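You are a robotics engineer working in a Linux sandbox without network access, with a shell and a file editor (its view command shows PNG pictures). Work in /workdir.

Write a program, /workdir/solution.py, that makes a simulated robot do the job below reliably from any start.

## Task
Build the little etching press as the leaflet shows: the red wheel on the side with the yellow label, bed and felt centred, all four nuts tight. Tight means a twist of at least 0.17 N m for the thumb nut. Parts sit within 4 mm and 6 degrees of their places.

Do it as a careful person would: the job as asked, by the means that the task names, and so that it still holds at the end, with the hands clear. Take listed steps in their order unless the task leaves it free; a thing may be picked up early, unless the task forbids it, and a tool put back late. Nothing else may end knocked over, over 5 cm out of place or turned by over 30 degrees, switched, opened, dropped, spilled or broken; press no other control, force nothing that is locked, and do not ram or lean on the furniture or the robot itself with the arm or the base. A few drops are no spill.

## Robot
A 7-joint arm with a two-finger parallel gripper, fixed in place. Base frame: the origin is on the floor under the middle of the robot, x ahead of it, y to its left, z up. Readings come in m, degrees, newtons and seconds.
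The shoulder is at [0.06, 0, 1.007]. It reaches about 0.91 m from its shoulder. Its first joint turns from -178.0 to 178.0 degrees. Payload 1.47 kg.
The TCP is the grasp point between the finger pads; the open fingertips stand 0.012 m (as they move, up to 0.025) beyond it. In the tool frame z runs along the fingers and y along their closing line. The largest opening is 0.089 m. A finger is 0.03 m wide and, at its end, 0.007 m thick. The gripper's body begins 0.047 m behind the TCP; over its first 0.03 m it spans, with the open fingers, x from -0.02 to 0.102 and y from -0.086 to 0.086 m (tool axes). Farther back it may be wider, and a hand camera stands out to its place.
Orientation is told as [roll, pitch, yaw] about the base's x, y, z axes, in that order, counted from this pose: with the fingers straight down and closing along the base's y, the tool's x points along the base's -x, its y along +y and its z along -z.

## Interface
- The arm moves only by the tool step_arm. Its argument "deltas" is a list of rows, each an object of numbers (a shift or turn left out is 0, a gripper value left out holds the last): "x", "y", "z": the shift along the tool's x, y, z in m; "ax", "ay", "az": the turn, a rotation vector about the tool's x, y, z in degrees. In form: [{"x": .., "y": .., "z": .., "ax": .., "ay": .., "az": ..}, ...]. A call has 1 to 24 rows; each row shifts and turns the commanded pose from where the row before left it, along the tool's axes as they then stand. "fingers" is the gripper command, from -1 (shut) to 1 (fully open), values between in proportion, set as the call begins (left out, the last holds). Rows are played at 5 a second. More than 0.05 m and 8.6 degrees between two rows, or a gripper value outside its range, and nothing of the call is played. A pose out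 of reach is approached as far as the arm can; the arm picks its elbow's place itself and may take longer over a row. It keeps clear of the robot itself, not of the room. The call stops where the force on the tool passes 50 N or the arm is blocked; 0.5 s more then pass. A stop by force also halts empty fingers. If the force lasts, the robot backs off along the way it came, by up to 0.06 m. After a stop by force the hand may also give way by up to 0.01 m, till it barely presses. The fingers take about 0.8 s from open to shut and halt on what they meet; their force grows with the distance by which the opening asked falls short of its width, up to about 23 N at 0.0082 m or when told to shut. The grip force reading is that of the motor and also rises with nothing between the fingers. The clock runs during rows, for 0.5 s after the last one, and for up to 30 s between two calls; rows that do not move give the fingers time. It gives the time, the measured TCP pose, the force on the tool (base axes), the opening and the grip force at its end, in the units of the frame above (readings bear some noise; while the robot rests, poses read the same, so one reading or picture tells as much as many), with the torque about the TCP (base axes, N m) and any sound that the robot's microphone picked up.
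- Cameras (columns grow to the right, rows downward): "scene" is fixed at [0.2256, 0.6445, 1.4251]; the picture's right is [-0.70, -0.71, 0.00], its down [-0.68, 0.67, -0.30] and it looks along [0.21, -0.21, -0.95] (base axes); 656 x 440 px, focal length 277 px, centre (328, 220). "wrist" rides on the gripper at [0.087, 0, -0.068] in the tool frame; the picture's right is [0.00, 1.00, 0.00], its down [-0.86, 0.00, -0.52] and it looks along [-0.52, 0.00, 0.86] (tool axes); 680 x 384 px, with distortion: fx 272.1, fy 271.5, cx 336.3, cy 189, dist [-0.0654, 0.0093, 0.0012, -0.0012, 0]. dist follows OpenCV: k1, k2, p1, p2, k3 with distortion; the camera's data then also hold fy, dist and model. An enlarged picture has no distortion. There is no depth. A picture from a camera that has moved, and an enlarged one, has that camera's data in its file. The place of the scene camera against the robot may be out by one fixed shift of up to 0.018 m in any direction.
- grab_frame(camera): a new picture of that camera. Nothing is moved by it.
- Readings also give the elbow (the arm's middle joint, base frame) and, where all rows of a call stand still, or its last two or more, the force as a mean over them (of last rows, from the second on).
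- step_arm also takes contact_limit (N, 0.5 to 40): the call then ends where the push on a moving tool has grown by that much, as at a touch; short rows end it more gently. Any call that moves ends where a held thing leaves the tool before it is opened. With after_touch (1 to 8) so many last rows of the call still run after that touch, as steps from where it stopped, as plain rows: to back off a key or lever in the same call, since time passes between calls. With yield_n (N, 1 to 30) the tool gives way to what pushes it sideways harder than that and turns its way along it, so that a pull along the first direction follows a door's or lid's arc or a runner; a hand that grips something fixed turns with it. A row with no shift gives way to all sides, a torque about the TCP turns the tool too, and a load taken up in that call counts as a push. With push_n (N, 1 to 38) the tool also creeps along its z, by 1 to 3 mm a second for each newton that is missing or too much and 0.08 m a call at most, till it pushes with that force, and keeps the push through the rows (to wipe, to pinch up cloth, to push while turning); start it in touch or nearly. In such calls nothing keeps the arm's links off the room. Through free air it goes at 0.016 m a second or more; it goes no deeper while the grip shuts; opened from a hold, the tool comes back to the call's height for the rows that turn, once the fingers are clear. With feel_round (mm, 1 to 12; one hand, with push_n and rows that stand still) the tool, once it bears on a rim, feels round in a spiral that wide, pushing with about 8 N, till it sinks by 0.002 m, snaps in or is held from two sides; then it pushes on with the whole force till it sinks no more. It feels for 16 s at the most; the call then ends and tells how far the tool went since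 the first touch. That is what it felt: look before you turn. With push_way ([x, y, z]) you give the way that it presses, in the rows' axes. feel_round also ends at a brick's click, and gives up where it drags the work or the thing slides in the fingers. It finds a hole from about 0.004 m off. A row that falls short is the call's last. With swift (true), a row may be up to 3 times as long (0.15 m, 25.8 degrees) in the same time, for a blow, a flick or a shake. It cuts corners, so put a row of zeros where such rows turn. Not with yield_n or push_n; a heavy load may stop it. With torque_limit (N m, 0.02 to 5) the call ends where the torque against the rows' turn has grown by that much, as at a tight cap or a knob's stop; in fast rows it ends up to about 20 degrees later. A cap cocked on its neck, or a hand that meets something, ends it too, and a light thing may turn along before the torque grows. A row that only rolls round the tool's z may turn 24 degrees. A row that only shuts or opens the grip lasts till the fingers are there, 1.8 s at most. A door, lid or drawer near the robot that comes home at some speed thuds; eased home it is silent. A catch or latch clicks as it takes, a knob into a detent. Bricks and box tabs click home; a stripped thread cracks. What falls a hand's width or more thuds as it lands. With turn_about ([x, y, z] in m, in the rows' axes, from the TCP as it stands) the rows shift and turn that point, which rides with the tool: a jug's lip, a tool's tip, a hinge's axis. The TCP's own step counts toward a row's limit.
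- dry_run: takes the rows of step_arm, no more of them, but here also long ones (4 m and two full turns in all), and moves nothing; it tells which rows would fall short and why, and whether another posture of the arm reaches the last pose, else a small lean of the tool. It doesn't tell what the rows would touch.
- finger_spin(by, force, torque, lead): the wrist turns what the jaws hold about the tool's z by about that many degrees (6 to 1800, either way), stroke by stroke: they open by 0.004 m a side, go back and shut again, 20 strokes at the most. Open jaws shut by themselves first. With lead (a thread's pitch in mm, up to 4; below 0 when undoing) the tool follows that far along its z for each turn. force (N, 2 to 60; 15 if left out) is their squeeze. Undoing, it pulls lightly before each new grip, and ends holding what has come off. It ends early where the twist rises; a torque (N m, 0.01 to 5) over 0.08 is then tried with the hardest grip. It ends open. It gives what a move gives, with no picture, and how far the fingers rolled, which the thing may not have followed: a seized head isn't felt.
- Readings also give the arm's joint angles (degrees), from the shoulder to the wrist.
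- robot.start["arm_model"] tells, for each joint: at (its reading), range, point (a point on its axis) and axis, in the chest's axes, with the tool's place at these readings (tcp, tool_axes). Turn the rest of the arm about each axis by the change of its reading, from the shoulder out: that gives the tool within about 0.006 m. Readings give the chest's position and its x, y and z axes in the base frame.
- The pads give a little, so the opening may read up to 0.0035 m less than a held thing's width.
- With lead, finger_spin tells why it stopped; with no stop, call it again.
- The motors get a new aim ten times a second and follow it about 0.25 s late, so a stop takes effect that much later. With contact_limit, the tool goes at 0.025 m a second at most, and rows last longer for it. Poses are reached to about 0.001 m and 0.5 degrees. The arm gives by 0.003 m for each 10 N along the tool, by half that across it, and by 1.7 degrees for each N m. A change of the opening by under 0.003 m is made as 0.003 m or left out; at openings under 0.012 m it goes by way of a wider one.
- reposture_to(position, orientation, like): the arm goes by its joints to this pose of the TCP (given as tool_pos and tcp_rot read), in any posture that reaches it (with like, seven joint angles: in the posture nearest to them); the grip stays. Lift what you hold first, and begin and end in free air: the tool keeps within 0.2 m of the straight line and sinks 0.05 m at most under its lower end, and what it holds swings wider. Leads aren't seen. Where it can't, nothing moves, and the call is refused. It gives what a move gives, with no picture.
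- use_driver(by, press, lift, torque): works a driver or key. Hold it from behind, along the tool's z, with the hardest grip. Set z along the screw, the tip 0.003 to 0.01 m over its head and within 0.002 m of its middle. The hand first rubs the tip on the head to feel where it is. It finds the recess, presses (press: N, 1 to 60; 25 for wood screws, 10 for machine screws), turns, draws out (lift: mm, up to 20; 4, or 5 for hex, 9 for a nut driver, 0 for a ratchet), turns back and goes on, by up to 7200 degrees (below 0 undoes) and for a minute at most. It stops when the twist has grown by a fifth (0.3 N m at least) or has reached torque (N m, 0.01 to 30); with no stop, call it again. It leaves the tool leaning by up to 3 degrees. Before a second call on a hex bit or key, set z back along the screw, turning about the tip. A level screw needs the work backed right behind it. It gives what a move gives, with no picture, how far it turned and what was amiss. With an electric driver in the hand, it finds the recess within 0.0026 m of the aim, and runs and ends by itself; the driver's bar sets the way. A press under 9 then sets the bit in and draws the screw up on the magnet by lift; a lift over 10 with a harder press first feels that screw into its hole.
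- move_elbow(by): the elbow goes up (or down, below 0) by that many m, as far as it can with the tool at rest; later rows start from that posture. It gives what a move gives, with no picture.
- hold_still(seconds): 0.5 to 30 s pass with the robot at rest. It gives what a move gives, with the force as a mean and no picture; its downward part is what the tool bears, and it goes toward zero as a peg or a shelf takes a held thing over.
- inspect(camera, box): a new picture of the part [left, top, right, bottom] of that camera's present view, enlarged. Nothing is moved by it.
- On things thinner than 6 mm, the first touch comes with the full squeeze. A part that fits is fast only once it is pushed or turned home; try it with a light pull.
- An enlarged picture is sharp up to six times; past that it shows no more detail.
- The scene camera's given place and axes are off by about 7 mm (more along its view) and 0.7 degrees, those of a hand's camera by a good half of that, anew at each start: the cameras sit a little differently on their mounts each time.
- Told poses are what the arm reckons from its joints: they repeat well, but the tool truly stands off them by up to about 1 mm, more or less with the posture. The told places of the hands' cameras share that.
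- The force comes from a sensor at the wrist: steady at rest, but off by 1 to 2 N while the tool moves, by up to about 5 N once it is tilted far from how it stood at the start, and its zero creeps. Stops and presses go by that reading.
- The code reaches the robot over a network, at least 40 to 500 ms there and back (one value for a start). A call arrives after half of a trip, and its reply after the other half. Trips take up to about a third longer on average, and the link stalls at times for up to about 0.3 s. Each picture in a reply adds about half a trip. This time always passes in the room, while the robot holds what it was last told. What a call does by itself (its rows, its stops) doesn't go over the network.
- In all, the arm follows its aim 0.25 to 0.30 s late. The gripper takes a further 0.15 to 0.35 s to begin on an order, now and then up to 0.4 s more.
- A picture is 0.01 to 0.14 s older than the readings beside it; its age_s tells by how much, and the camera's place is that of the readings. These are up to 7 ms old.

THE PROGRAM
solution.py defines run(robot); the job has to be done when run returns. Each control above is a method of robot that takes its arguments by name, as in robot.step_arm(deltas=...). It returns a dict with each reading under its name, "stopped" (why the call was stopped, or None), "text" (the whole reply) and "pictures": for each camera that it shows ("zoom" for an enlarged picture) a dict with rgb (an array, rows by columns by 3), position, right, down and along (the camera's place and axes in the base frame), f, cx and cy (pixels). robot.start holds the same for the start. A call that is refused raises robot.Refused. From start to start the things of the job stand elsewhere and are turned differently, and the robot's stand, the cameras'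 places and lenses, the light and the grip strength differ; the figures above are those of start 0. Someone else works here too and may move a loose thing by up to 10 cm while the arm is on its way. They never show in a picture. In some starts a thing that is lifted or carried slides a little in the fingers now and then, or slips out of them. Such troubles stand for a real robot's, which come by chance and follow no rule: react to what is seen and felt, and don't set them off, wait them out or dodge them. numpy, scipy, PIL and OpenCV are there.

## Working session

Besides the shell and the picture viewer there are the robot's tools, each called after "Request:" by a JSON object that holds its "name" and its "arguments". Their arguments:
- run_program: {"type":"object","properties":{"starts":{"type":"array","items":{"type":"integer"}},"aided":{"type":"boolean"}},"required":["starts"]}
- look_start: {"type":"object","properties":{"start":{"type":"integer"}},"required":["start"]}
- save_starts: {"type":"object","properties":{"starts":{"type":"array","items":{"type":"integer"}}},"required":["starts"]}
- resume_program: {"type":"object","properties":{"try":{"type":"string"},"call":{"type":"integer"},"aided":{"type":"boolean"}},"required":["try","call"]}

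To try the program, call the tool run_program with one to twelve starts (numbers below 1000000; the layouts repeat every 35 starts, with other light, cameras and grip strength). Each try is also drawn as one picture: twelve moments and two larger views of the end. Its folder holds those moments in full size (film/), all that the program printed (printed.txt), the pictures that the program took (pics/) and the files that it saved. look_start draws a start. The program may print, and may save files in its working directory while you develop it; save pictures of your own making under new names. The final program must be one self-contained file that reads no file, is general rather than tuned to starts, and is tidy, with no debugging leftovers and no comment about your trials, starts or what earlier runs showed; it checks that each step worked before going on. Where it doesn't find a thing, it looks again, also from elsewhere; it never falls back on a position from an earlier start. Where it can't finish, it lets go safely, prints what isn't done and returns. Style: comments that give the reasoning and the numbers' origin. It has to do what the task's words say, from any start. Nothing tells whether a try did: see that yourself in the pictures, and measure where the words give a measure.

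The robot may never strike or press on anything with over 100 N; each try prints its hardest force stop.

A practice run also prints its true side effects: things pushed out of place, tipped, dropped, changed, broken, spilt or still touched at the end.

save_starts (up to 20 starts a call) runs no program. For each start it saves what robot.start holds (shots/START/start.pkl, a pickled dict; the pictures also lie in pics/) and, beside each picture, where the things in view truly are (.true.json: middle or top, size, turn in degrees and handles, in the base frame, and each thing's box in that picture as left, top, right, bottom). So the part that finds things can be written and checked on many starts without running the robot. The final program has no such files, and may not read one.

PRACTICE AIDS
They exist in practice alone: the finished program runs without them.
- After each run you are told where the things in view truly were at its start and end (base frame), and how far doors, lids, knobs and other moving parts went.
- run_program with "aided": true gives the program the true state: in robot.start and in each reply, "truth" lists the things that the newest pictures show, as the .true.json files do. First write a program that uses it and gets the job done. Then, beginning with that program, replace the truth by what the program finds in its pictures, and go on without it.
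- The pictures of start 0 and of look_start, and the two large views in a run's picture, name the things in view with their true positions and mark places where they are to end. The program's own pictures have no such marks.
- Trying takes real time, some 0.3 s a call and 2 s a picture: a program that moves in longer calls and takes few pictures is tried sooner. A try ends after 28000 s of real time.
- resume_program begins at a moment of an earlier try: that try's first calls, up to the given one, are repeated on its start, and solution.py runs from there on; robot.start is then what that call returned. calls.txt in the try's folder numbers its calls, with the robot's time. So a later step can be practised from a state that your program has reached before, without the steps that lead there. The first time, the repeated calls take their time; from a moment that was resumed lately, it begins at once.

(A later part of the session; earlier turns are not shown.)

```bash
cd /workdir && cat dev/b_view.py dev/d_search.py dev/d_tcalib.py
```

```text
# ---------------------------------------------------------------------------
# Pictures, and fitting a shape's edges to them
# ---------------------------------------------------------------------------
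# Taken relative to the brightness, an edge is as strong in shadow as in full
# light. 7 % is several times the grain and less than a faint true edge.
FAINT = 0.07

# Ranges of log brightness, log(red / green) and log(green / blue), each counted
# from the bench's wood, which cancels the light and the camera's colour cast.
PAINTS = {
    "green": [(-9, 0.2), (-9, -0.26), (-0.35, 0.25)],
    "grey": [(-9, 9), (-0.32, 0.04), (-0.52, -0.16)],  # glossy steel and black may have any brightness
    "paper": [(-0.5, 9), (-0.3, -0.04), (-0.42, -0.12)],
    "cream": [(0.05, 9), (-0.26, -0.05), (-0.25, -0.07)],
    "wood": [(-1.3, 0.5), (-0.1, 0.25), (-0.12, 0.4)],
    "brass": [(-9, 9), (-0.3, 0.45), (0.2, 9)],
    "yellow": [(-1, 9), (-0.15, 0.12), (0.22, 9)],
    "blue": [(-9, 9), (-9, -0.05), (-9, -0.5)],
    "red": [(-9, 9), (0.35, 9), (-0.4, 0.25)],
}
WOOD = 4.8, 0.28, 0.42  # the same three for light wood, till it has been seen


def tones(rgb):
    logs = np.log(rgb.astype(np.float32) + 4)
    return logs @ np.float32([[1 / 3, 1, 0], [1 / 3, -1, 1], [1 / 3, 0, -1]])


def wood_tone(rgb, guess):
    """The typical tone of a picture's wood, or the guess where it shows too little of it."""
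    values = tones(rgb[::4, ::4]).reshape(-1, 3)
    wood = (np.abs(values - guess) < (0.6, 0.13, 0.15)).all(1)
    return np.median(values[wood], 0) if wood.mean() > 0.1 else np.array(guess)


def drawn_once(method):
    """Keep what a View has worked out from its picture."""
    def kept(self, *args):
        if (method, args) not in self._drawn:
            self._drawn[method, args] = method(self, *args)
        return self._drawn[method, args]
    return kept


class View:
    """A picture without distortion, and where its camera stood.

    mount is the wrist camera's true place against its told one. All views
    share one such matrix, so a new calibration applies to old pictures.
    """

    def __init__(self, picture, mount, wood):
        self.rgb = np.asarray(picture["rgb"], np.uint8)
        # The exposure changes from picture to picture, the colour cast does not.
        self.wood = np.float32([wood_tone(self.rgb, wood)[0], *wood[1:]])
        axes = np.array([picture["right"], picture["down"], picture["along"]]).T
        self.told = pose(Rotation.from_matrix(axes).as_matrix(), 1000 * np.array(picture["position"]))
        self.mount = mount
        self.tool = self.opening = None
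        self.f, self.centre = picture["f"], np.array([picture["cx"], picture["cy"]]) - 0.5
        self.size = np.array(self.rgb.shape[1::-1])
        self.blockers = []
        self._drawn = {}

    def redrawn(self, rgb, f, centre):
        """Another picture from the same camera."""
        view = copy.copy(self)
        view.rgb, view.f, view.centre = rgb, f, centre
        view.size, view._drawn = np.array(rgb.shape[1::-1]), {}
        return view

    @property
    def camera(self):
        return self.told @ self.mount

    @property
    def eye(self):
        return self.camera[:3, 3]

    def project(self, points):
        local = apply(inv(self.camera), points)
        return self.centre + self.f * local[..., :2] / np.maximum(local[..., 2:], 1e-3)

    def ray(self, pixels):
        flat = (np.asarray(pixels, float) - self.centre) / self.f
        return unit(np.concatenate([flat, np.ones_like(flat[..., :1])], -1) @ self.camera[:3, :3].T)

    def on_plane(self, pixels, height):
        ray = self.ray(pixels)
        return self.eye + ray * (height - self.eye[2]) / ray[..., 2:]

    def shows(self, points, others=()):
        """Which points lie in the picture and not behind the hand or one of the other things."""
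        pixels = self.project(points)
        shown = ((pixels >= 3) & (pixels < self.size - 3)).all(-1)
        shown[shown] = in_sight(points[shown], self.eye, [*self.blockers, *others])
        return shown

    def scale(self, point):
        """Pixels per mm at that point."""
        return self.f / max(apply(inv(self.camera), point)[2], 1.0)

    def crop(self, point, radius, scale):
        """What lies within radius mm of the point, at scale pixels per mm or less; None if unseen."""
        ratio, middle = min(1.0, scale / self.scale(point)), self.project(point)
        half = 1.3 * radius * self.scale(point) + 4
        low, high = (np.clip(middle + side * half, 0, self.size).astype(int) for side in (-1, 1))
        if (high - low).min() * ratio < 12 or apply(inv(self.camera), point)[2] < 20:
            return None
        rgb = cv2.resize(self.rgb[low[1]:high[1], low[0]:high[0]], None, fx=ratio, fy=ratio,
                         interpolation=cv2.INTER_AREA)
        return self.redrawn(rgb, self.f * ratio, (self.centre - low + 0.5) * ratio - 0.5)

    def relief(self):
        """The picture with its faint steps from wood to wood stretched, and all else blanked."""
        tone = tones(self.blurred(0.8))
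        wood = cv2.erode(np.float32(self.paints(("wood",))[0] > 0), np.ones((5, 5)))[..., None]
        local = cv2.GaussianBlur(tone * wood, (0, 0), 8) / (cv2.GaussianBlur(wood, (0, 0), 8)[..., None] + 1e-6)
        rgb = np.clip(128 + (tone - local) * wood * (250, 400, 400), 0, 255).astype(np.uint8)
        return self.redrawn(rgb, self.f, self.centre)

    def cover(self, solids, margin=0.0):
        """The pixels taken up by these (corners, pose) pairs, grown by margin mm."""
        mask = np.zeros(self.rgb.shape[:2], np.uint8)
        for corners, T in solids:
            points = apply(T, corners)
            outline = cv2.convexHull(np.clip(self.project(points), -2e4, 2e4).round().astype(np.int32))
            cv2.fillConvexPoly(mask, outline, 1)
            cv2.polylines(mask, [outline], True, 1, 1 + min(int(2 * margin * self.scale(points.mean(0))), 50))
        return mask > 0

    @drawn_once
    def clear(self):
        """The pixels that the hand leaves free."""
        return ~self.cover([(corners, T) for solids, T in self.blockers for corners in solids.each])

    @drawn_once
    def blurred(self, sigma):
        return cv2.GaussianBlur(self.rgb.astype(np.float32), (0, 0), sigma)

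    @drawn_once
    def paints(self, names):
        """For each of these paints, how well each pixel fits it, from -1 to 1."""
        tone, softness = tones(self.blurred(0.8)) - self.wood, np.float32([0.15, 0.04, 0.04])
        return np.clip([(np.minimum(tone - low, high - tone) / softness).min(2)
                        for low, high in (np.float32(PAINTS[name]).T for name in names)], -1, 1)

    @drawn_once
    def edge_maps(self, spread):
        """For each of 8 directions, how clearly an edge runs that way within spread pixels."""
        image = self.blurred(0.8)
        gx, gy = (cv2.Sobel(image, -1, *order, scale=0.25) / (image + 25) for order in ((1, 0), (0, 1)))
        xx, yy, xy = (gx * gx).sum(2), (gy * gy).sum(2), (gx * gy).sum(2)
        energy = xx + yy + 1e-9
        crest = energy / cv2.dilate(energy, np.ones((3, 3))) * energy / (energy + FAINT ** 2)
        disc = cv2.getStructuringElement(cv2.MORPH_ELLIPSE, (2 * spread + 1,) * 2)
        maps = []
        for a in np.arange(8) * np.pi / 8:
            share = (np.sin(a) ** 2 * xx - np.sin(2 * a) * xy + np.cos(a) ** 2 * yy) / energy
            maps.append(cv2.GaussianBlur(cv2.dilate((crest * share ** 5).astype(np.float32), disc),
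                                         (0, 0), 0.3 + 0.5 * spread))
        # Clutter has edges in all directions and so tells little.
        return np.array(maps) - 0.5 * np.mean(maps, 0)


def lookup(image, pixels):
    pixels = np.asarray(pixels, np.float32)
    flat = pixels.reshape(len(pixels), -1, 2)
    found = cv2.remap(image, flat, None, cv2.INTER_LINEAR, borderMode=cv2.BORDER_REPLICATE)
    return found.reshape(pixels.shape[:-1] + image.shape[2:])


def shown_edges(shape, T, view, others=()):
    index = shape.seen_edges(apply(inv(T), view.eye))
    return index[view.shows(apply(T, shape.point[index]), others)]


def match_edges(shape, T, view, index, reach):
    """Search across each edge sample, up to reach mm, for a step in colour.

    Returns the points, the picture normals, the offsets found (pixels) and how
    distinct each step is (0 to 1).
    """
    points = apply(T, shape.point[index])
    pixels = view.project(points)
    along = view.project(points + 0.1 * shape.along[index] @ T[:3, :3].T) - pixels
    length = np.linalg.norm(along, axis=1)
    along = unit(along)
    normal = along[:, ::-1] * (1, -1)
    scale = view.scale(apply(T, shape.middle))
    span = max(reach * scale, 2.5)
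    stride = 1 if span < 14 else 2 if span < 36 else 4
    offsets = stride * np.arange(-np.ceil(span / stride) - 1, np.ceil(span / stride) + 2)
    grid = pixels[:, None] + offsets[:, None] * normal[:, None]
    image = view.blurred(0.8 * stride)
    profile = sum(lookup(image, grid + k * stride * along[:, None]) for k in (-2, 0, 2)) / 3
    change = profile[:, 2:] - profile[:, :-2]
    step = np.linalg.norm(change, axis=2)
    contrast = np.linalg.norm(change / (profile[:, 1:-1] + 25), axis=2)
    distinct = contrast ** 2 / (contrast ** 2 + FAINT ** 2)
    peak = np.zeros(step.shape, bool)
    peak[:, 1:-1] = (step[:, 1:-1] >= step[:, 2:]) & (step[:, 1:-1] > step[:, :-2])
    merit = peak * distinct * contrast ** 0.25 * np.exp(-(offsets[1:-1] / span) ** 2)
    best = np.clip(merit.argmax(1), 1, step.shape[1] - 2)
    row = np.arange(len(best))
    a, b, c = step[row, best - 1], step[row, best], step[row, best + 1]
    found = offsets[best + 1] + stride * np.clip((c - a) / np.maximum(2 * (2 * b - a - c), 1e-6), -0.5, 0.5)
    # An edge seen almost end-on has no reliable direction in the picture.
    weight = distinct[row, best] * peak[row, best] * (length > 0.025 * scale)
    return points, normal, found, weight


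def edge_equations(shape, T, view, index, reach):
    """Linear equations, in mm across the line of sight, that move the edges onto their matches.

    Returns each point, the direction in which it should move, by how much, and
    a weight that falls to zero for matches much farther off than the rest.
    """
    points, normal, found, weight = match_edges(shape, T, view, index, reach)
    camera = view.camera
    local = apply(inv(camera), points)
    across = np.c_[normal, -(normal * local[:, :2]).sum(1) / local[:, 2]] @ camera[:3, :3].T
    miss = found * local[:, 2] / view.f
    limit = max(1.2 * reach, 2.5 * np.median(local[:, 2]) / view.f)
    return points, across, miss, weight * np.clip(1 - (miss / limit) ** 2, 0, 1) ** 2


def motion_columns(points, across, centre):
    """How a shift, and a turn (rad) about centre, move each point in its direction."""
    return np.c_[across, np.cross(points - centre, across)]


def stiffness(play, axes=np.eye(3)):
    """The weight matrix for a pose that is known to so many mm and degrees about these axes."""
    both = np.kron(np.eye(2), axes[:3, :3])
    return both @ np.diag(np.r_[play[:3], np.radians(play[3:])] ** -2.0) @ both.T


FREE, UPRIGHT = stiffness([20, 20, 20, 60, 60, 60]), stiffness([20, 20, 20, 0.01, 0.01, 60])


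def fit(shape, T, views, reaches, others=(), prior=FREE):
    """Move the shape, one step for each reach, till its edges lie on those in the views."""
    first = T
    for reach in reaches:
        H = prior.copy()
        g = prior @ np.r_[first[:3, 3] - T[:3, 3], np.radians(rotvec(first @ inv(T)))]
        for view in views:
            index = shown_edges(shape, T, view, others)
            if len(index) > 5:
                points, across, miss, weight = edge_equations(shape, T, view, index, reach)
                J = motion_columns(points, across, T[:3, 3])
                H += J.T @ (J * weight[:, None])
                g += J.T @ (weight * miss)
        # The damping keeps a step small along what the views hardly tell.
        T = nudged(T, np.linalg.solve(H + stiffness([3, 3, 3, 10, 10, 10]), g))
    return T


def agreement(shape, T, views, others=(), slack=0.5):
    """The share of the shape's visible edges that the views show within slack mm."""
    hits = count = 0
    for view in views:
        index = shown_edges(shape, T, view, others)
        if len(index) > 5:
            _, _, found, weight = match_edges(shape, T, view, index, 2 * slack)
            pixels = max(slack * view.scale(T[:3, 3]), 0.8)
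            hits += (weight * np.exp(-0.5 * (found / pixels) ** 2)).sum()
            count += len(index)
    return hits / (count + 10)


# ---------------------------------------------------------------------------
# Searching for a shape's pose among many candidates
# ---------------------------------------------------------------------------
RANDOM = np.random.default_rng(1)
# The ways in which a candidate may move: shifts along, and turns about, x, y and z.
ANY, LEVEL, FLAT, PINCHED = np.array([[1, 1, 1, 1, 1, 1], [1, 1, 1, 0, 0, 1], [1, 1, 0, 0, 0, 1], [1, 0, 1, 0, 1, 0]])


def rate(shape, poses, views, spread, colour=True):
    """A quick score for each of many poses, from edges within spread mm and from colours."""
    total, count = np.zeros(len(poses)), np.zeros(len(poses))
    for view in views:
        seen = (inv(view.camera) @ poses).astype(np.float32)
        R, p = np.ascontiguousarray(seen[:, :3, :3].transpose(0, 2, 1)), seen[:, None, :3, 3]
        towards = -np.einsum("nij,nj->ni", R, p[:, 0] + shape.middle @ R)
        kinds, kind = np.unique((towards @ DIRECTIONS.T).argmax(1), return_inverse=True)
        edges, skin = (np.array(column)[kind] for column in zip(*map(shape.aspect, kinds)))

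        def pixels(points):
            local = points @ R + p
            flat = local[..., :2] / np.maximum(local[..., 2:], 1)
            spot = (flat * np.float32(view.f) + np.float32(view.centre + 0.5)).astype(np.int32)
            column, row = (np.clip(spot[..., k], 0, view.size[k] - 1) for k in (0, 1))
            return flat, row, column, (column == spot[..., 0]) & (row == spot[..., 1]) & view.clear()[row, column]

        flat, row, column, shown = pixels(np.float32(shape.point)[edges])
        along = np.float32(shape.along)[edges] @ R
        along = along[..., :2] - flat * along[..., 2:]
        way = np.round(np.arctan2(along[..., 1], along[..., 0]) * 8 / np.pi).astype(int) % 8
        maps = view.edge_maps(int(spread * view.scale(poses[0, :3, 3]) + 0.5))
        total += (maps[way, row, column] * shown).mean(1)
        count += shown.mean(1)
        if colour:
            _, row, column, shown = pixels(np.float32(shape.skin)[skin])
            total += 0.4 * (view.paints(shape.paints)[shape.skin_paint[skin], row, column] * shown).mean(1)
    return total / (count + 0.3)


def scattered(shape, poses, count, mm, degrees, ways=ANY, axes=np.eye(3)):
    """count copies of each pose, shifted and turned about its middle at random."""
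    poses = np.repeat(poses, count, 0)
    steps = RANDOM.choice([0.4, 1], (len(poses), 1)) * RANDOM.normal(0, ways * np.repeat([mm, degrees], 3), (len(poses), 6))
    middles = poses[:, :3, :3] @ shape.middle + poses[:, :3, 3] + steps[:, :3] @ axes[:3, :3].T
    poses[:, :3, :3] = Rotation.from_rotvec(steps[:, 3:] @ axes[:3, :3].T, degrees=True).as_matrix() @ poses[:, :3, :3]
    poses[:, :3, 3] = middles - poses[:, :3, :3] @ shape.middle
    return poses


def distinct(shape, poses, count, apart):
    """The first so many poses that differ by more than apart mm at some corner of the shape's box."""
    marks = box(*zip(shape.low, shape.high))
    if shape.axis is not None:
        marks = shape.middle + shape.radius * np.array([shape.axis, -shape.axis])
    spots = [np.einsum("nij,kj->nki", poses[:, :3, :3], apply(S, marks)) + poses[:, None, :3, 3] for S in shape.twins]
    free, chosen = np.ones(len(poses), bool), []
    while free.any() and len(chosen) < count:
        chosen.append(free.argmax())
        for other in spots:
            free &= np.linalg.norm(other - spots[0][chosen[-1]], axis=2).max(1) > apart
    return poses[chosen]


def climb(shape, poses, views, spreads, keep=60, ways=ANY, axes=np.eye(3), colour=True):
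    """Let the best candidates climb the score at ever finer spreads; returns them best first."""
    for spread in spreads:
        scores = np.concatenate([rate(shape, poses[k:k + 1000], views, spread, colour)
                                 for k in range(0, len(poses), 1000)])
        poses = distinct(shape, poses[np.argsort(-scores)[:3000]], keep, 1.5 * spread + 1)
        for _ in range(3):
            tries = scattered(shape, poses, 16, spread, np.degrees(spread / shape.radius), ways, axes)
            tries[::16] = poses
            scores = rate(shape, tries, views, spread, colour).reshape(-1, 16)
            poses = tries.reshape(-1, 16, 4, 4)[np.arange(len(poses)), scores.argmax(1)]
        keep = max(keep * 2 // 3, 4)
    return distinct(shape, poses[np.argsort(-scores.max(1))], keep, 1.5 * spread + 1)


def match(shape, T, views, others=(), slack=0.5):
    """How well the views bear out that pose: 1 if all edges and all colours are as they should be."""
    right = count = 0
    for view in views:
        index = shape.seen_skin(apply(inv(T), view.eye))
        index = index[view.shows(apply(T, shape.skin[index]), others)]
        column, row = view.project(apply(T, shape.skin[index])).round().astype(int).T
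        right += (view.paints(shape.paints)[shape.skin_paint[index], row, column] + 1).sum() / 2
        count += len(index)
    # Gloss and reflections spoil some of the colour, so it counts for less than the edges.
    return agreement(shape, T, views, others, slack) * np.sqrt(right / (count + 5))


def telling_patch(shape):
    """The middle and the rms radius of the shape's most telling paint."""
    points = shape.skin[shape.skin_paint == 0]
    return points.mean(0), np.sqrt(points.var(0).sum())


def blobs(shape, views, spots, count, known=(), within=()):
    """The spots at which the views agree best on a patch of the shape's paint and size.

    Only what shows against the solids within counts. Known things of that paint,
    and the leaflet with its drawings of all parts, are left out.
    """
    paint, size = shape.paints[0], telling_patch(shape)[1]
    alike = [(corners, T) for other, T in known for corners, colour in other.painted
             if colour == paint or other is LEAFLET or {colour, paint} == {"grey", "cream"}]
    total, seen = np.zeros(len(spots)), np.full(len(spots), 0.5)
    for view in views:
        mask = (view.paints((paint,))[0] > 0) & view.clear() & ~view.cover(alike, 1.5)
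        if within:
            mask &= view.cover(within)
        ratio = min(1.0, 4 / (size * view.scale(spots.mean(0))))
        small = cv2.resize(np.float32(mask), None, fx=ratio, fy=ratio, interpolation=cv2.INTER_AREA)
        # Taking off the surroundings keeps wider areas of that colour from counting.
        near, far = (cv2.GaussianBlur(small, (0, 0), sigma, borderType=cv2.BORDER_CONSTANT) for sigma in (3, 8))
        pixels = view.project(spots)
        index = np.flatnonzero(((pixels > 0) & (pixels < view.size - 1)).all(1))
        column, row = pixels[index].T
        shown = view.clear()[row.astype(int), column.astype(int)]
        total[index] += shown * map_coordinates(near - 0.7 * far, (np.array([row, column]) + 0.5) * ratio - 0.5, order=1)
        seen[index] += shown
    # A single view leaves the height open; low is then likelier than high.
    scores, found = total / seen - 5e-4 * (spots[:, 2] - spots[:, 2].min()), []
    while len(found) < count and scores.max() > 0.03:
        found.append(spots[scores.argmax()])
        scores[np.linalg.norm((spots - found[-1]) * (1, 1, 0.4), axis=1) < 1.4 * size] = 0
    return found


def best_fit(shape, poses, views, spread, others=(), guesses=(), ways=ANY, axes=np.eye(3), colour=True):
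    """The best match and pose that candidates lead to, which may be off by about spread mm."""
    middle = poses[:, :3, 3].mean(0)
    fine = max(0.4, 0.8 / max(view.scale(middle) for view in views))
    spreads = np.geomspace(max(spread, 2 * fine), fine, 3 + (spread > 4 * fine))
    prior = stiffness(np.where(ways, [20, 20, 20, 60, 60, 60], 0.02), axes)
    fits = [fit(shape, T, views, fine * np.array([4, 3, 2, 1.5, 1.2, 1]), others, prior)
            for T in (*climb(shape, poses, views, spreads, 60, ways, axes, colour)[:5], *guesses)]
    score = match if colour else agreement
    return max(((score(shape, T, views, others, fine), T) for T in fits), key=lambda found: found[0])


def cropped(shape, views, spot):
    """The views cut down to that place, and to as many pixels as the shape needs."""
    crops = (view.crop(spot, 2 * shape.radius + 8, 150 / shape.radius + 1) for view in views)
    return [crop for crop in crops if crop]


def locate(shape, views, spot, others=(), guesses=(), tumbled=True):
    """The best match and pose for a shape whose telling patch lies about that spot.

    It is sought first as it would lie at rest, then any way up. Since the second
    search has more freedom to fit by chance, it has to do clearly better.
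    """
    centre, size = telling_patch(shape)
    views = cropped(shape, views, spot)
    if not views:
        return 0.0, shift(*(spot - centre))

    def search(R, guesses, ways):
        poses = np.tile(np.eye(4), (len(R), 1, 1))
        poses[:, :3, :3], poses[:, :3, 3] = R, spot - R @ centre
        poses = scattered(shape, poses, 1, 0.35 * size + 1, 2, ways)
        return best_fit(shape, poses, views, 0.15 * size + 0.5, others, guesses, ways)

    rests = RANDOM.choice([aligning(down, -Z)[:3, :3] for down in shape.rests], 3000)
    resting = search(Rotation.from_euler("z", RANDOM.uniform(0, 7, (3000, 1))).as_matrix() @ rests,
                     [levelled(shape, T) for T in guesses], LEVEL)
    if not tumbled:
        return resting
    score, T = search(Rotation.random(6000, RANDOM).as_matrix(), [resting[1], *guesses], ANY)
    return (score, T) if score > 1.07 * resting[0] else resting


def information(shape, T, eye, others):
    """How much the edges that show from the eye would tell of the shape's pose."""
    index = shape.seen_edges(apply(inv(T), eye))
    points = apply(T, shape.point[index])
    across = np.cross(shape.along[index] @ T[:3, :3].T, unit(points - eye))
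    J = motion_columns(points, across, apply(T, shape.middle))[in_sight(points, eye, others)]
    return J.T @ J


def levelled(shape, T):
    """The pose turned about the shape's middle into the nearest way to rest."""
    downs = shape.rests @ T[:3, :3].T
    if shape.axis is not None:  # a round thing rests on any side
        sideways = np.abs(shape.rests @ shape.axis) < 0.5
        axis = T[:3, :3] @ shape.axis
        downs[sideways] = unit(axis * axis[2] - Z + 1e-9)
    return about(apply(T, shape.middle), aligning(downs[downs[:, 2].argmin()], -Z)) @ T


def label_seen(T, views):
    """The share of the label's place that is yellow in the views, if the frame has that pose."""
    points, yellow = apply(T, FRAME.skin[FRAME.skin_paint == FRAME.paints.index("yellow")]), [0]
    for view in views:
        column, row = view.project(points[view.shows(points, [(FRAME, T)])]).round().astype(int).T
        yellow += list(view.paints(("yellow",))[0, row, column] > 0)
    return np.mean(yellow)


def bench_top(views, leaflet, known):
    """The corners of the bench top in the leaflet's axes: as far as the wood reaches round the frame."""
    xs, ys = np.arange(-800, 801, 5), np.arange(-500, 501, 5)
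    points = apply(leaflet, box(xs, ys, [0]))
    wood, seen = np.zeros((2, len(points)))
    for view in views:
        index = np.flatnonzero(view.shows(points, known))
        column, row = view.project(points[index]).astype(int).T
        wood[index] += view.paints(("wood",))[0, row, column] > 0
        seen[index] += 1
    wood, seen = wood.reshape(len(xs), -1), seen.reshape(len(xs), -1)

    def stretch(steps, share, inside):
        # The parts cover less than 70 % of any line across the bench.
        beyond = np.r_[steps[0], steps[share < 0.3], steps[-1]]
        return beyond[beyond < inside].max() + 6, beyond[beyond > inside].min() - 6

    middle = np.abs(xs) < 380
    depth = stretch(ys, wood[middle].sum(0) / (seen[middle].sum(0) + 1), -60)
    middle = (ys > depth[0]) & (ys < depth[1])
    return box(stretch(xs, wood[:, middle].sum(1) / (seen[:, middle].sum(1) + 1), 0), depth, [0])


def find_fingers(mount, view):
    """A first calibration: shift the camera till it sees the fingers where they are."""
    fingers, bare = finger_shape(view.opening), view.redrawn(view.rgb, view.f, view.centre)
    bare.blockers = []
    # The told place of the camera is off by about 4 mm along each axis.
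    poses = np.array([view.tool @ shift(*d) for d in itertools.product(np.arange(-15, 16, 1.5), repeat=3)])
    poses = climb(fingers, poses, [bare], (1, 0.6, 0.3), 20, LEVEL, colour=False)
    fits = [fit(fingers, T, [bare], (0.7, 0.5, 0.4, 0.3), prior=stiffness([9, 9, 9, 0.3, 0.3, 0.3])) for T in poses[:5]]
    best = max(fits, key=lambda T: agreement(fingers, T, [bare], slack=0.15))
    mount[:] = inv(view.told) @ view.tool @ inv(best) @ view.camera
    return fingers, view.tool, bare


def calibrate(mount, frame, frame_views, finger_sights, reaches):
    """Find the wrist camera's true place on the hand, and return the frame's pose.

    The fingers, whose place is known, fix the camera's position; the frame, seen
    from several sides, fixes its axes. mount is changed in place. Each view may
    also be off by a shift of its own, as the arm's true pose is.
    """
    size = 12 + 3 * len(frame_views)
    for reach in reaches:
        H, g = np.zeros((size, size)), np.zeros(size)
        H[:6, :6] = stiffness([10, 10, 10, 1, 1, 1])
        H[6:12, 6:12] = UPRIGHT
        H[12:, 12:] = np.eye(size - 12) / 0.3 ** 2
        for k, (shape, T, view) in enumerate([(FRAME, frame, v) for v in frame_views] + finger_sights):
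            index = shown_edges(shape, T, view)
            if len(index) <= 5:
                continue
            points, across, miss, weight = edge_equations(shape, T, view, index, reach if shape is FRAME else 0.4)
            J = np.zeros((len(index), size))
            J[:, :6] = -motion_columns(points, across, view.eye) @ np.kron(np.eye(2), view.camera[:3, :3])
            if shape is FRAME:
                J[:, 6:12] = motion_columns(points, across, frame[:3, 3])
                J[:, 12 + 3 * k:15 + 3 * k] = across
            else:
                weight = 9 * weight  # the fingers are three times nearer
            H += J.T @ (J * weight[:, None])
            g += J.T @ (weight * miss)
        step = np.linalg.solve(H, g)
        mount[:] = mount @ nudged(np.eye(4), step[:6])
        frame = nudged(frame, step[6:12])
    return frame
```

```bash
cd /workdir && cut -c1-230 runs/011_start0/log.txt | grep -v "    play" | head -150
```

```text
    32 frame True [363.88 505.59 742.91] (array([365.38, 509.83, 740.42]), 133.17976622917666, np.float64(0.5914387425608459)) mount [ 0.93 -1.87 -2.92] [ 0.1  -0.17 -0.34] [4.96 0.29 0.38]
    54     survey frame 0.59 [365. 510. 797.] up [0. 0. 1.]
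    54     survey leaflet 0.63 [515. 637. 872.] up [-0. -0.  1.]
    54     survey roller board 0.40 [190. 668. 756.] up [-0. -0.  1.]
    54     survey fittings board 0.50 [539. 323. 749.] up [-0. -0.  1.]
    54     survey drive roller 0.49 [234. 588. 777.] up [-0.06  0.04  1.  ]
    54     survey bed 0.49 [218. 740. 757.] up [-0.04 -0.05 -1.  ]
    54     survey felt 0.65 [133. 699. 757.] up [ 0. -0. -1.]
    54     survey top roller 0.47 [145. 612. 760.] up [0. 0. 1.]
    54     survey yoke bar 0.62 [624. 334. 762.] up [-0.  0. -1.]
    54     survey yoke bar 0.54 [549. 409. 762.] up [-0.  0. -1.]
    54     survey pressure block 0.58 [487. 373. 756.] up [0. 0. 1.]
    54     survey pressure block 0.47 [630. 198. 748.] up [-0. -0.  1.]
    54     survey bearing 0.61 [461. 430. 748.] up [0. 0. 1.]
    54     survey bearing 0.60 [521. 343. 756.] up [ 0. -0.  1.]
    54     survey thumb nut 0.53 [515. 249. 756.] up [-0.  0.  1.]
    54     survey thumb nut 0.50 [587. 223. 756.] up [0. 0. 1.]
    54     survey thumb nut 0.50 [436. 336. 755.] up [-0.  0.  1.]
    54     survey thumb nut 0.49 [469. 277. 756.] up [0. 0. 1.]
    54     missing [] pic 2
    54 == seat 0 bearing 1 cpu 105
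    97   examine bearing 0.75 moved [-0.6  0.6 -0.2] F[-122.7  -15.5   -0.8] up[0. 0. 1.] yaw 10.7 err [ 0.6 -0.1 -0.4] true tilt 0 yaw -36.0 frame [0. 0. 0.] -0.00 pic 3
    97   plan bearing 2 c2.1 w17 tip[0.  0.  6.8] lean 0 0 lift 0
   118   grip 16.8 off [ 0.08 -0.51 -1.11] F [-0.2  0.3  0. ] j [ 63.4  38.7 -19.1  98.1  16.8  46.1  72.4]
   122 MISHAP in go : a move was stopped (stopped in row 5: the held thing left the tool; the commanded pose is now the measured one)
   122 MISHAP in check_load : the bearing slipped from the jaws
   137     update frame 0.59 [365. 510. 797.] up [0. 0. 1.]
   137     update leaflet 0.63 [515. 637. 872.] up [-0. -0.  1.]
   137     update roller board 0.40 [190. 668. 756.] up [-0. -0.  1.]
   137     update fittings board 0.50 [539. 323. 749.] up [-0. -0.  1.]
   137     update drive roller 0.49 [234. 588. 777.] up [-0.06  0.04  1.  ]
   137     update bed 0.49 [218. 740. 757.] up [-0.04 -0.05 -1.  ]
   137     update felt 0.65 [133. 699. 757.] up [ 0. -0. -1.]
   137     update top roller 0.47 [145. 612. 760.] up [0. 0. 1.]
   137     update yoke bar 0.62 [624. 334. 762.] up [-0.  0. -1.]
   137     update yoke bar 0.54 [549. 409. 762.] up [-0.  0. -1.]
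   137     update pressure block 0.58 [487. 373. 756.] up [0. 0. 1.]
   137     update pressure block 0.47 [630. 198. 748.] up [-0. -0.  1.]
   137     update bearing 0.60 [521. 343. 756.] up [ 0. -0.  1.]
   137     update thumb nut 0.53 [515. 249. 756.] up [-0.  0.  1.]
   137     update thumb nut 0.50 [587. 223. 756.] up [0. 0. 1.]
   137     update thumb nut 0.50 [436. 336. 755.] up [-0.  0.  1.]
   137     update thumb nut 0.49 [469. 277. 756.] up [0. 0. 1.]
   137     update bearing 0.62 [450. 416. 749.] up [-0.58 -0.82 -0.  ]
   137     missing [] pic 6
   137 == seat 0 bearing 2 cpu 115
   157   examine bearing 0.74 moved [-0.2 -0.  -0.5] F[-125.2   -5.2    7.6] up[-0.2   0.98 -0.  ] yaw -168.6 err [ 0.7 -0.4 -0. ] true tilt 90 yaw -35.0 frame [0. 0. 0.] -0.00 pic 7
   157   plan bearing 2 None
   157   clear away bearing
   157   plan bearing 60 c7.2 w24 tip[0.  8.1 4. ] lean 30 37 lift 0
   175   grip 24.0 off [-0.14  0.02 -0.45] F [-0.2  0.2 -0.5] j [ 36.   27.4  17.  128.7  44.7  -7.1 -51.3]
   178 MISHAP in go : a move was stopped (stopped in row 4: the held thing left the tool; the commanded pose is now the measured one)
   178 MISHAP in check_load : the bearing slipped from the jaws
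   195     update frame 0.59 [365. 510. 796.] up [0. 0. 1.]
   195     update leaflet 0.63 [515. 637. 872.] up [-0. -0.  1.]
   195     update roller board 0.40 [190. 668. 756.] up [-0. -0.  1.]
   195     update fittings board 0.50 [539. 323. 749.] up [-0. -0.  1.]
   195     update drive roller 0.49 [234. 588. 777.] up [-0.06  0.04  1.  ]
   195     update bed 0.49 [218. 740. 757.] up [-0.04 -0.05 -1.  ]
   195     update felt 0.65 [133. 699. 757.] up [ 0. -0. -1.]
   195     update top roller 0.47 [145. 612. 760.] up [0. 0. 1.]
   195     update yoke bar 0.62 [624. 334. 762.] up [-0.  0. -1.]
   195     update yoke bar 0.54 [549. 409. 762.] up [-0.  0. -1.]
   195     update pressure block 0.58 [487. 373. 756.] up [0. 0. 1.]
   195     update pressure block 0.47 [630. 198. 748.] up [-0. -0.  1.]
   195     update bearing 0.60 [521. 343. 756.] up [ 0. -0.  1.]
   195     update thumb nut 0.53 [515. 249. 756.] up [-0.  0.  1.]
   195     update thumb nut 0.50 [587. 223. 756.] up [0. 0. 1.]
   195     update thumb nut 0.50 [436. 336. 755.] up [-0.  0.  1.]
   195     update thumb nut 0.49 [469. 277. 756.] up [0. 0. 1.]
   195     update bearing 0.68 [439. 421. 748.] up [ 0. -0.  1.]
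   195     missing [] pic 10
   195 == seat 0 bearing 3 cpu 125
   215   examine bearing 0.71 moved [-0.2 -0.1 -0.7] F[-115.8    6.6   -1.1] up[0. 0. 1.] yaw -8.1 err [ 1.  -0.1 -0.7] true tilt 0 yaw -56.0 frame [0. 0. 0.] -0.00 pic 11
   215   plan bearing 2 c2.1 w17 tip[0.  0.  6.8] lean 0 0 lift 0
   230   grip 17.2 off [-0.19 -0.63 -0.2 ] F [-0.3  0.2 -0.1] j [ 71.7  36.9 -26.5 104.   22.3  44.5  89. ]
   236   in hand [-0.02  0.04 -0.46] [ 0.15 -0.68  0.03] 0.67 err [ 1.6 -0.3  0.3] true tilt 0 yaw -47.0 goal [-0.09 -0.15 -0.  ] pic 12
   260   lowered, left 8.6
   269   in hand [-0.53  0.02  0.41] [ 0.04 -0.36  0.01] 0.69 err [ 1.5 -0.1 -0.5] true tilt 1 yaw -47.0 goal [-0.16  0.03 -0.  ] pic 13
   292   lowered, left 7.8
   300   in hand [-0.42  0.03  0.35] [ 0.08 -0.21  0.01] 0.68 err [ 0.8  0.3 -0.4] true tilt 1 yaw -47.0 goal [ 0.02  0.14 -0.  ] pic 14
   324   lowered, left 7.3
   332   in hand [-0.3   0.03  0.23] [ 0.06 -0.3   0.01] 0.68 err [ 0.4  0.3 -0.4] true tilt 1 yaw -47.0 goal [ 0.07  0.06 -0.  ] pic 15
   368   lowered, left 7.0
   372   PLACE FAILED
   372   plan bearing 60 c0.2 w17 tip[-1.1 -0.2  7.6] lean False 1 lift 0
   380   in hand [-0.01  0.03  0.16] [0.11 1.24 0.02] 0.72 err [-0.1 -0.8 -1.1] true tilt 2 yaw 30.0 goal [0. 0. 0.] pic 16
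   385   lowered, left -1.4
   392 MISHAP in advance : the bearing would not go in
   407     update frame 0.59 [365. 510. 796.] up [0. 0. 1.]
   407     update leaflet 0.63 [515. 637. 872.] up [-0. -0.  1.]
   407     update roller board 0.40 [190. 668. 756.] up [-0. -0.  1.]
   407     update fittings board 0.50 [539. 323. 749.] up [-0. -0.  1.]
   407     update drive roller 0.49 [234. 588. 777.] up [-0.06  0.04  1.  ]
   407     update bed 0.49 [218. 740. 757.] up [-0.04 -0.05 -1.  ]
   407     update felt 0.65 [133. 699. 757.] up [ 0. -0. -1.]
   407     update top roller 0.47 [145. 612. 760.] up [0. 0. 1.]
   407     update yoke bar 0.62 [624. 334. 762.] up [-0.  0. -1.]
   407     update yoke bar 0.54 [549. 409. 762.] up [-0.  0. -1.]
   407     update pressure block 0.58 [487. 373. 756.] up [0. 0. 1.]
   407     update pressure block 0.47 [630. 198. 748.] up [-0. -0.  1.]
   407     update bearing 0.60 [521. 343. 756.] up [ 0. -0.  1.]
   407     update thumb nut 0.53 [515. 249. 756.] up [-0.  0.  1.]
   407     update thumb nut 0.50 [587. 223. 756.] up [0. 0. 1.]
   407     update thumb nut 0.50 [436. 336. 755.] up [-0.  0.  1.]
   407     update thumb nut 0.49 [469. 277. 756.] up [0. 0. 1.]
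   407     update bearing 0.71 [570. 291. 756.] up [0. 0. 1.]
   407     missing [] pic 18
   407 == seat 0 bearing 4 cpu 133
   422   examine bearing 0.72 moved [-0.3  0.  -0.4] F[-228.2    1.1    7.2] up[0. 0. 1.] yaw 2.4 err [ 1.2 -1.3 -0.5] true tilt 0 yaw -45.0 frame [0. 0. 0.] -0.00 pic 19
   422   plan bearing 2 c1.9 w17 tip[0.  0.  6.8] lean 0 0 lift 0
   436   grip 16.8 off [-0.22 -0.2  -0.16] F [-0.1 -0.3 -0.1] j [ 59.7  36.9 -26.3 102.2  21.6  45.8  67.7]
   444   in hand [-0.02  0.03 -0.7 ] [ 0.06 -0.49  0.02] 0.66 err [ 1.5 -0.9  0.2] true tilt 0 yaw -46.0 goal [ 0.36 -0.1   0.  ] pic 20
   469   lowered, left 8.7
   476   in hand [-0.53  0.03  0.49] [ 0.08 -0.22  0.02] 0.68 err [ 0.8 -0.9 -0.6] true tilt 1 yaw -47.0 goal [ 0.25  0.2  -0.  ] pic 21
   498   lowered, left 8.3
   507   in hand [-0.49  0.02  0.41] [ 0.02 -0.17  0.01] 0.69 err [ 1.1  0.1 -0.8] true tilt 1 yaw -47.0 goal [ 0.2   0.16 -0.  ] pic 22
   529   lowered, left 7.5
   537   in hand [-0.31  0.    0.32] [-0.03 -0.12 -0.  ] 0.70 err [ 0.8  0.4 -0.7] true tilt 1 yaw -46.0 goal [ 0.24 -0.02 -0.  ] pic 23
   570   lowered, left 7.4
   574   PLACE FAILED
   574   plan bearing 60 c0.2 w17 tip[-1.2 -0.1  7.5] lean False 1 lift 0
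   582   in hand [-0.01  0.01  0.08] [-0.01  1.07  0.01] 0.67 err [ 0.7 -1.2 -0.8] true tilt 1 yaw 120.0 goal [0. 0. 0.] pic 24
   587   lowered, left -1.3
   594 MISHAP in advance : the bearing would not go in
   611     update frame 0.59 [365. 510. 796.] up [0. 0. 1.]
   611     update leaflet 0.63 [515. 637. 872.] up [-0. -0.  1.]
   611     update roller board 0.40 [190. 668. 756.] up [-0. -0.  1.]
   611     update fittings board 0.50 [539. 323. 749.] up [-0. -0.  1.]
   611     update drive roller 0.49 [234. 588. 777.] up [-0.06  0.04  1.  ]
   611     update bed 0.49 [218. 740. 757.] up [-0.04 -0.05 -1.  ]
   611     update felt 0.65 [133. 699. 757.] up [ 0. -0. -1.]
   611     update top roller 0.47 [145. 612. 760.] up [0. 0. 1.]
   611     update yoke bar 0.62 [624. 334. 762.] up [-0.  0. -1.]
   611     update yoke bar 0.54 [549. 409. 762.] up [-0.  0. -1.]
   611     update pressure block 0.58 [487. 373. 756.] up [0. 0. 1.]
   611     update pressure block 0.47 [630. 198. 748.] up [-0. -0.  1.]
   611     update thumb nut 0.53 [515. 249. 756.] up [-0.  0.  1.]
   611     update thumb nut 0.50 [587. 223. 756.] up [0. 0. 1.]
   611     update thumb nut 0.50 [436. 336. 755.] up [-0.  0.  1.]
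   611     update thumb nut 0.49 [469. 277. 756.] up [0. 0. 1.]
   611     update bearing 0.71 [570. 291. 756.] up [0. 0. 1.]
   611     update bearing 0.72 [514. 319. 756.] up [0. 0. 1.]
   611     missing [] pic 26
   611 == seat 0 bearing 5 cpu 141
   626   examine bearing 0.75 moved [ 0.6  0.6 -0.9] F[-241.    21.5    7.1] up[0. 0. 1.] yaw -13.0 err [ 1.4 -0.3 -0.5] true tilt 0 yaw 120.0 frame [0. 0. 0.] -0.00 pic 27
   626   plan bearing 2 c1.9 w17 tip[0.  0.  6.8] lean 0 0 lift 0
   642   grip 16.8 off [-0.09 -0.05 -0.43] F [ 0.2 -0.5  0.4] j [ 58.5  33.8 -25.7 107.   20.3  43.9  81.9]
   650   in hand [-0.02  0.03 -0.49] [ 0.09 -0.4   0.01] 0.67 err [ 1.5 -0.3 -0.2] true tilt 0 yaw 133.0 goal [0.36 0.02 0.  ] pic 28
   674   lowered, left 8.2
```

```bash
cd /workdir && cat dev/t10.py dev/sv.py; head -30 runs/011_start12/calls.txt; wc -l runs/011_start*/calls.txt
```

```text
exec(open('/workdir/dev/sv.py').read())
np.set_printoptions(suppress=True,precision=1,linewidth=200)
P=pickle.load(open('dev/poses.pkl','rb')); G=pickle.load(open('dev/big.pkl','rb'))
N={'drive roller':DRIVE,'press bed':BED,'felt pad':FELT,'top roller':ROLLER,'brass bearing':BEARING,'pressure block':BLOCK,'yoke bar':YOKE,'thumb nut':NUT}
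class R: start=pickle.load(open('shots/0/start.pkl','rb'))
for sh in N.values():
    t0=time.time(); g=grasps(sh); print(sh.name,len(g[0]),g[2].min().round(2),round(time.time()-t0,1))
def desc(m):
    a,b=m.start@m.grasp,m.goal@m.grasp
    return 'c%.1f w%d tip%s lean %d %d lift %d'%(m.cost,m.width,apply(m.grasp,[0,0,fingertip(m.width)]),angle(a[:3,2],-Z),angle(b[:3,2],-Z),m.lift)
for s in map(int,sys.argv[1:]):
    arm=Arm(R); w=World(); pl=Planner(arm,w)
    for sh,T in zip((FRAME,LEAFLET,ROLLER_BOARD,FITTINGS_BOARD),G[s]): w.fixtures[sh]=Thing(sh,T)
    w.bench=w.frame[2,3]; w.parts=[Thing(N[n],T) for n,T in P[s] if n in N]
    for p in w.parts:
        T=levelled(p.shape,p.pose)
        if gap(T,p.pose)[1]<4: p.pose=T
    for seat in SEATS:
        part=[p for p in w.loose() if p.shape is seat.shape][0]; t0=time.time()
        o=w.over(part.shape,part.pose,part)
        if o: print('   under',o.shape.name)
        for k in range(3):
            m=pl.to_seat(part,seat)
            if m: break
            m=pl.aside(part); print('   aside',m and desc(m),round(time.time()-t0,1))
            if not m: break
            part.pose=levelled(part.shape,m.goal); part.pose[2,3]-=apply(part.pose,part.shape.corners)[:,2].min()-apply(m.goal,part.shape.corners)[:,2].min()
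        print(s,part.shape.name,m and desc(m),round(time.time()-t0,1),flush=True)
        part.pose=w.frame@seat.pose; part.seat=seat
import os; os.environ["OPENBLAS_NUM_THREADS"]="1"
import sys,pickle,json,glob,time
for _f in sorted(glob.glob('/workdir/dev/[a-l]_*.py')):
    if not os.path.basename(_f).startswith('m_'): exec(compile('import numpy as np\n' and open(_f).read(),_f,'exec'))
def overlay(view,items,sc=1,others=()):
    im=np.ascontiguousarray(view.rgb[...,::-1]); im=cv2.resize(im,None,fx=sc,fy=sc,interpolation=cv2.INTER_CUBIC if sc>=1 else cv2.INTER_AREA)
    for sh,T in items:
        i=shown_edges(sh,T,view,others)
        for p in view.project(apply(T,sh.point[i])):
            cv2.circle(im,tuple(int(round(16*v)) for v in (p+.5)*sc-.5),10,(255,0,255),-1,cv2.LINE_AA,4)
    return im
def grid(ims,cols,out='/workdir/m.png'):
    ims=list(ims); h=max(i.shape[0] for i in ims); w=max(i.shape[1] for i in ims)
    ims=[np.pad(i,((0,h-i.shape[0]),(0,w-i.shape[1]),(0,0))) for i in ims]
    while len(ims)%cols: ims.append(ims[0]*0)
    cv2.imwrite(out,np.vstack([np.hstack(ims[k:k+cols]) for k in range(0,len(ims),cols)]))
def mk(e,mount,wood=None):
    v=View.__new__(View); v.rgb=cv2.imdecode(e['rgb'],1); v.told=e['told'].copy(); v.mount=mount; v.tool=e['tool']; v.f=e['f']; v.centre=e['centre']; v.size=np.array(v.rgb.shape[1::-1]); v._drawn={}; v.opening=e['opening']
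    v.blockers=[(hand(round(v.opening),False),v.tool)]
    if wood is not None: v.wood=np.float32([wood_tone(v.rgb,wood)[0],*wood[1:]])
    return v
def survey(s):
    f=sorted(glob.glob(f'/workdir/runs/*_start{s}/survey.pkl'))[-1]
    D=pickle.load(open(f,'rb')); m=np.eye(4)
    w=wood_tone(mk(D['over'][0],m).rgb,(4.8,.28,.42))
    return {k:(v if k=='truth' else [mk(e,m,w) for e in v]) for k,v in D.items()},m
1 5.5 s step_arm
2 9.7 s step_arm
3 9.9 s inspect
4 10.3 s inspect
5 13.4 s step_arm
6 13.7 s inspect
7 14.1 s inspect
8 22.8 s step_arm
9 24.2 s step_arm
10 24.4 s inspect
11 24.8 s inspect
12 25.2 s inspect
13 30.9 s step_arm
14 31.9 s step_arm
15 32.2 s inspect
16 32.5 s inspect
17 32.9 s inspect
18 38.6 s step_arm
19 39.6 s step_arm
20 39.9 s inspect
21 40.2 s inspect
22 40.6 s inspect
23 50.0 s step_arm
24 50.3 s inspect
25 50.7 s inspect
26 51.1 s inspect
27 51.5 s inspect
28 51.9 s inspect
29 52.3 s inspect
30 55.9 s step_arm
  1465 runs/011_start0/calls.txt
  2117 runs/011_start10/calls.txt
  2216 runs/011_start12/calls.txt
  5798 total
```

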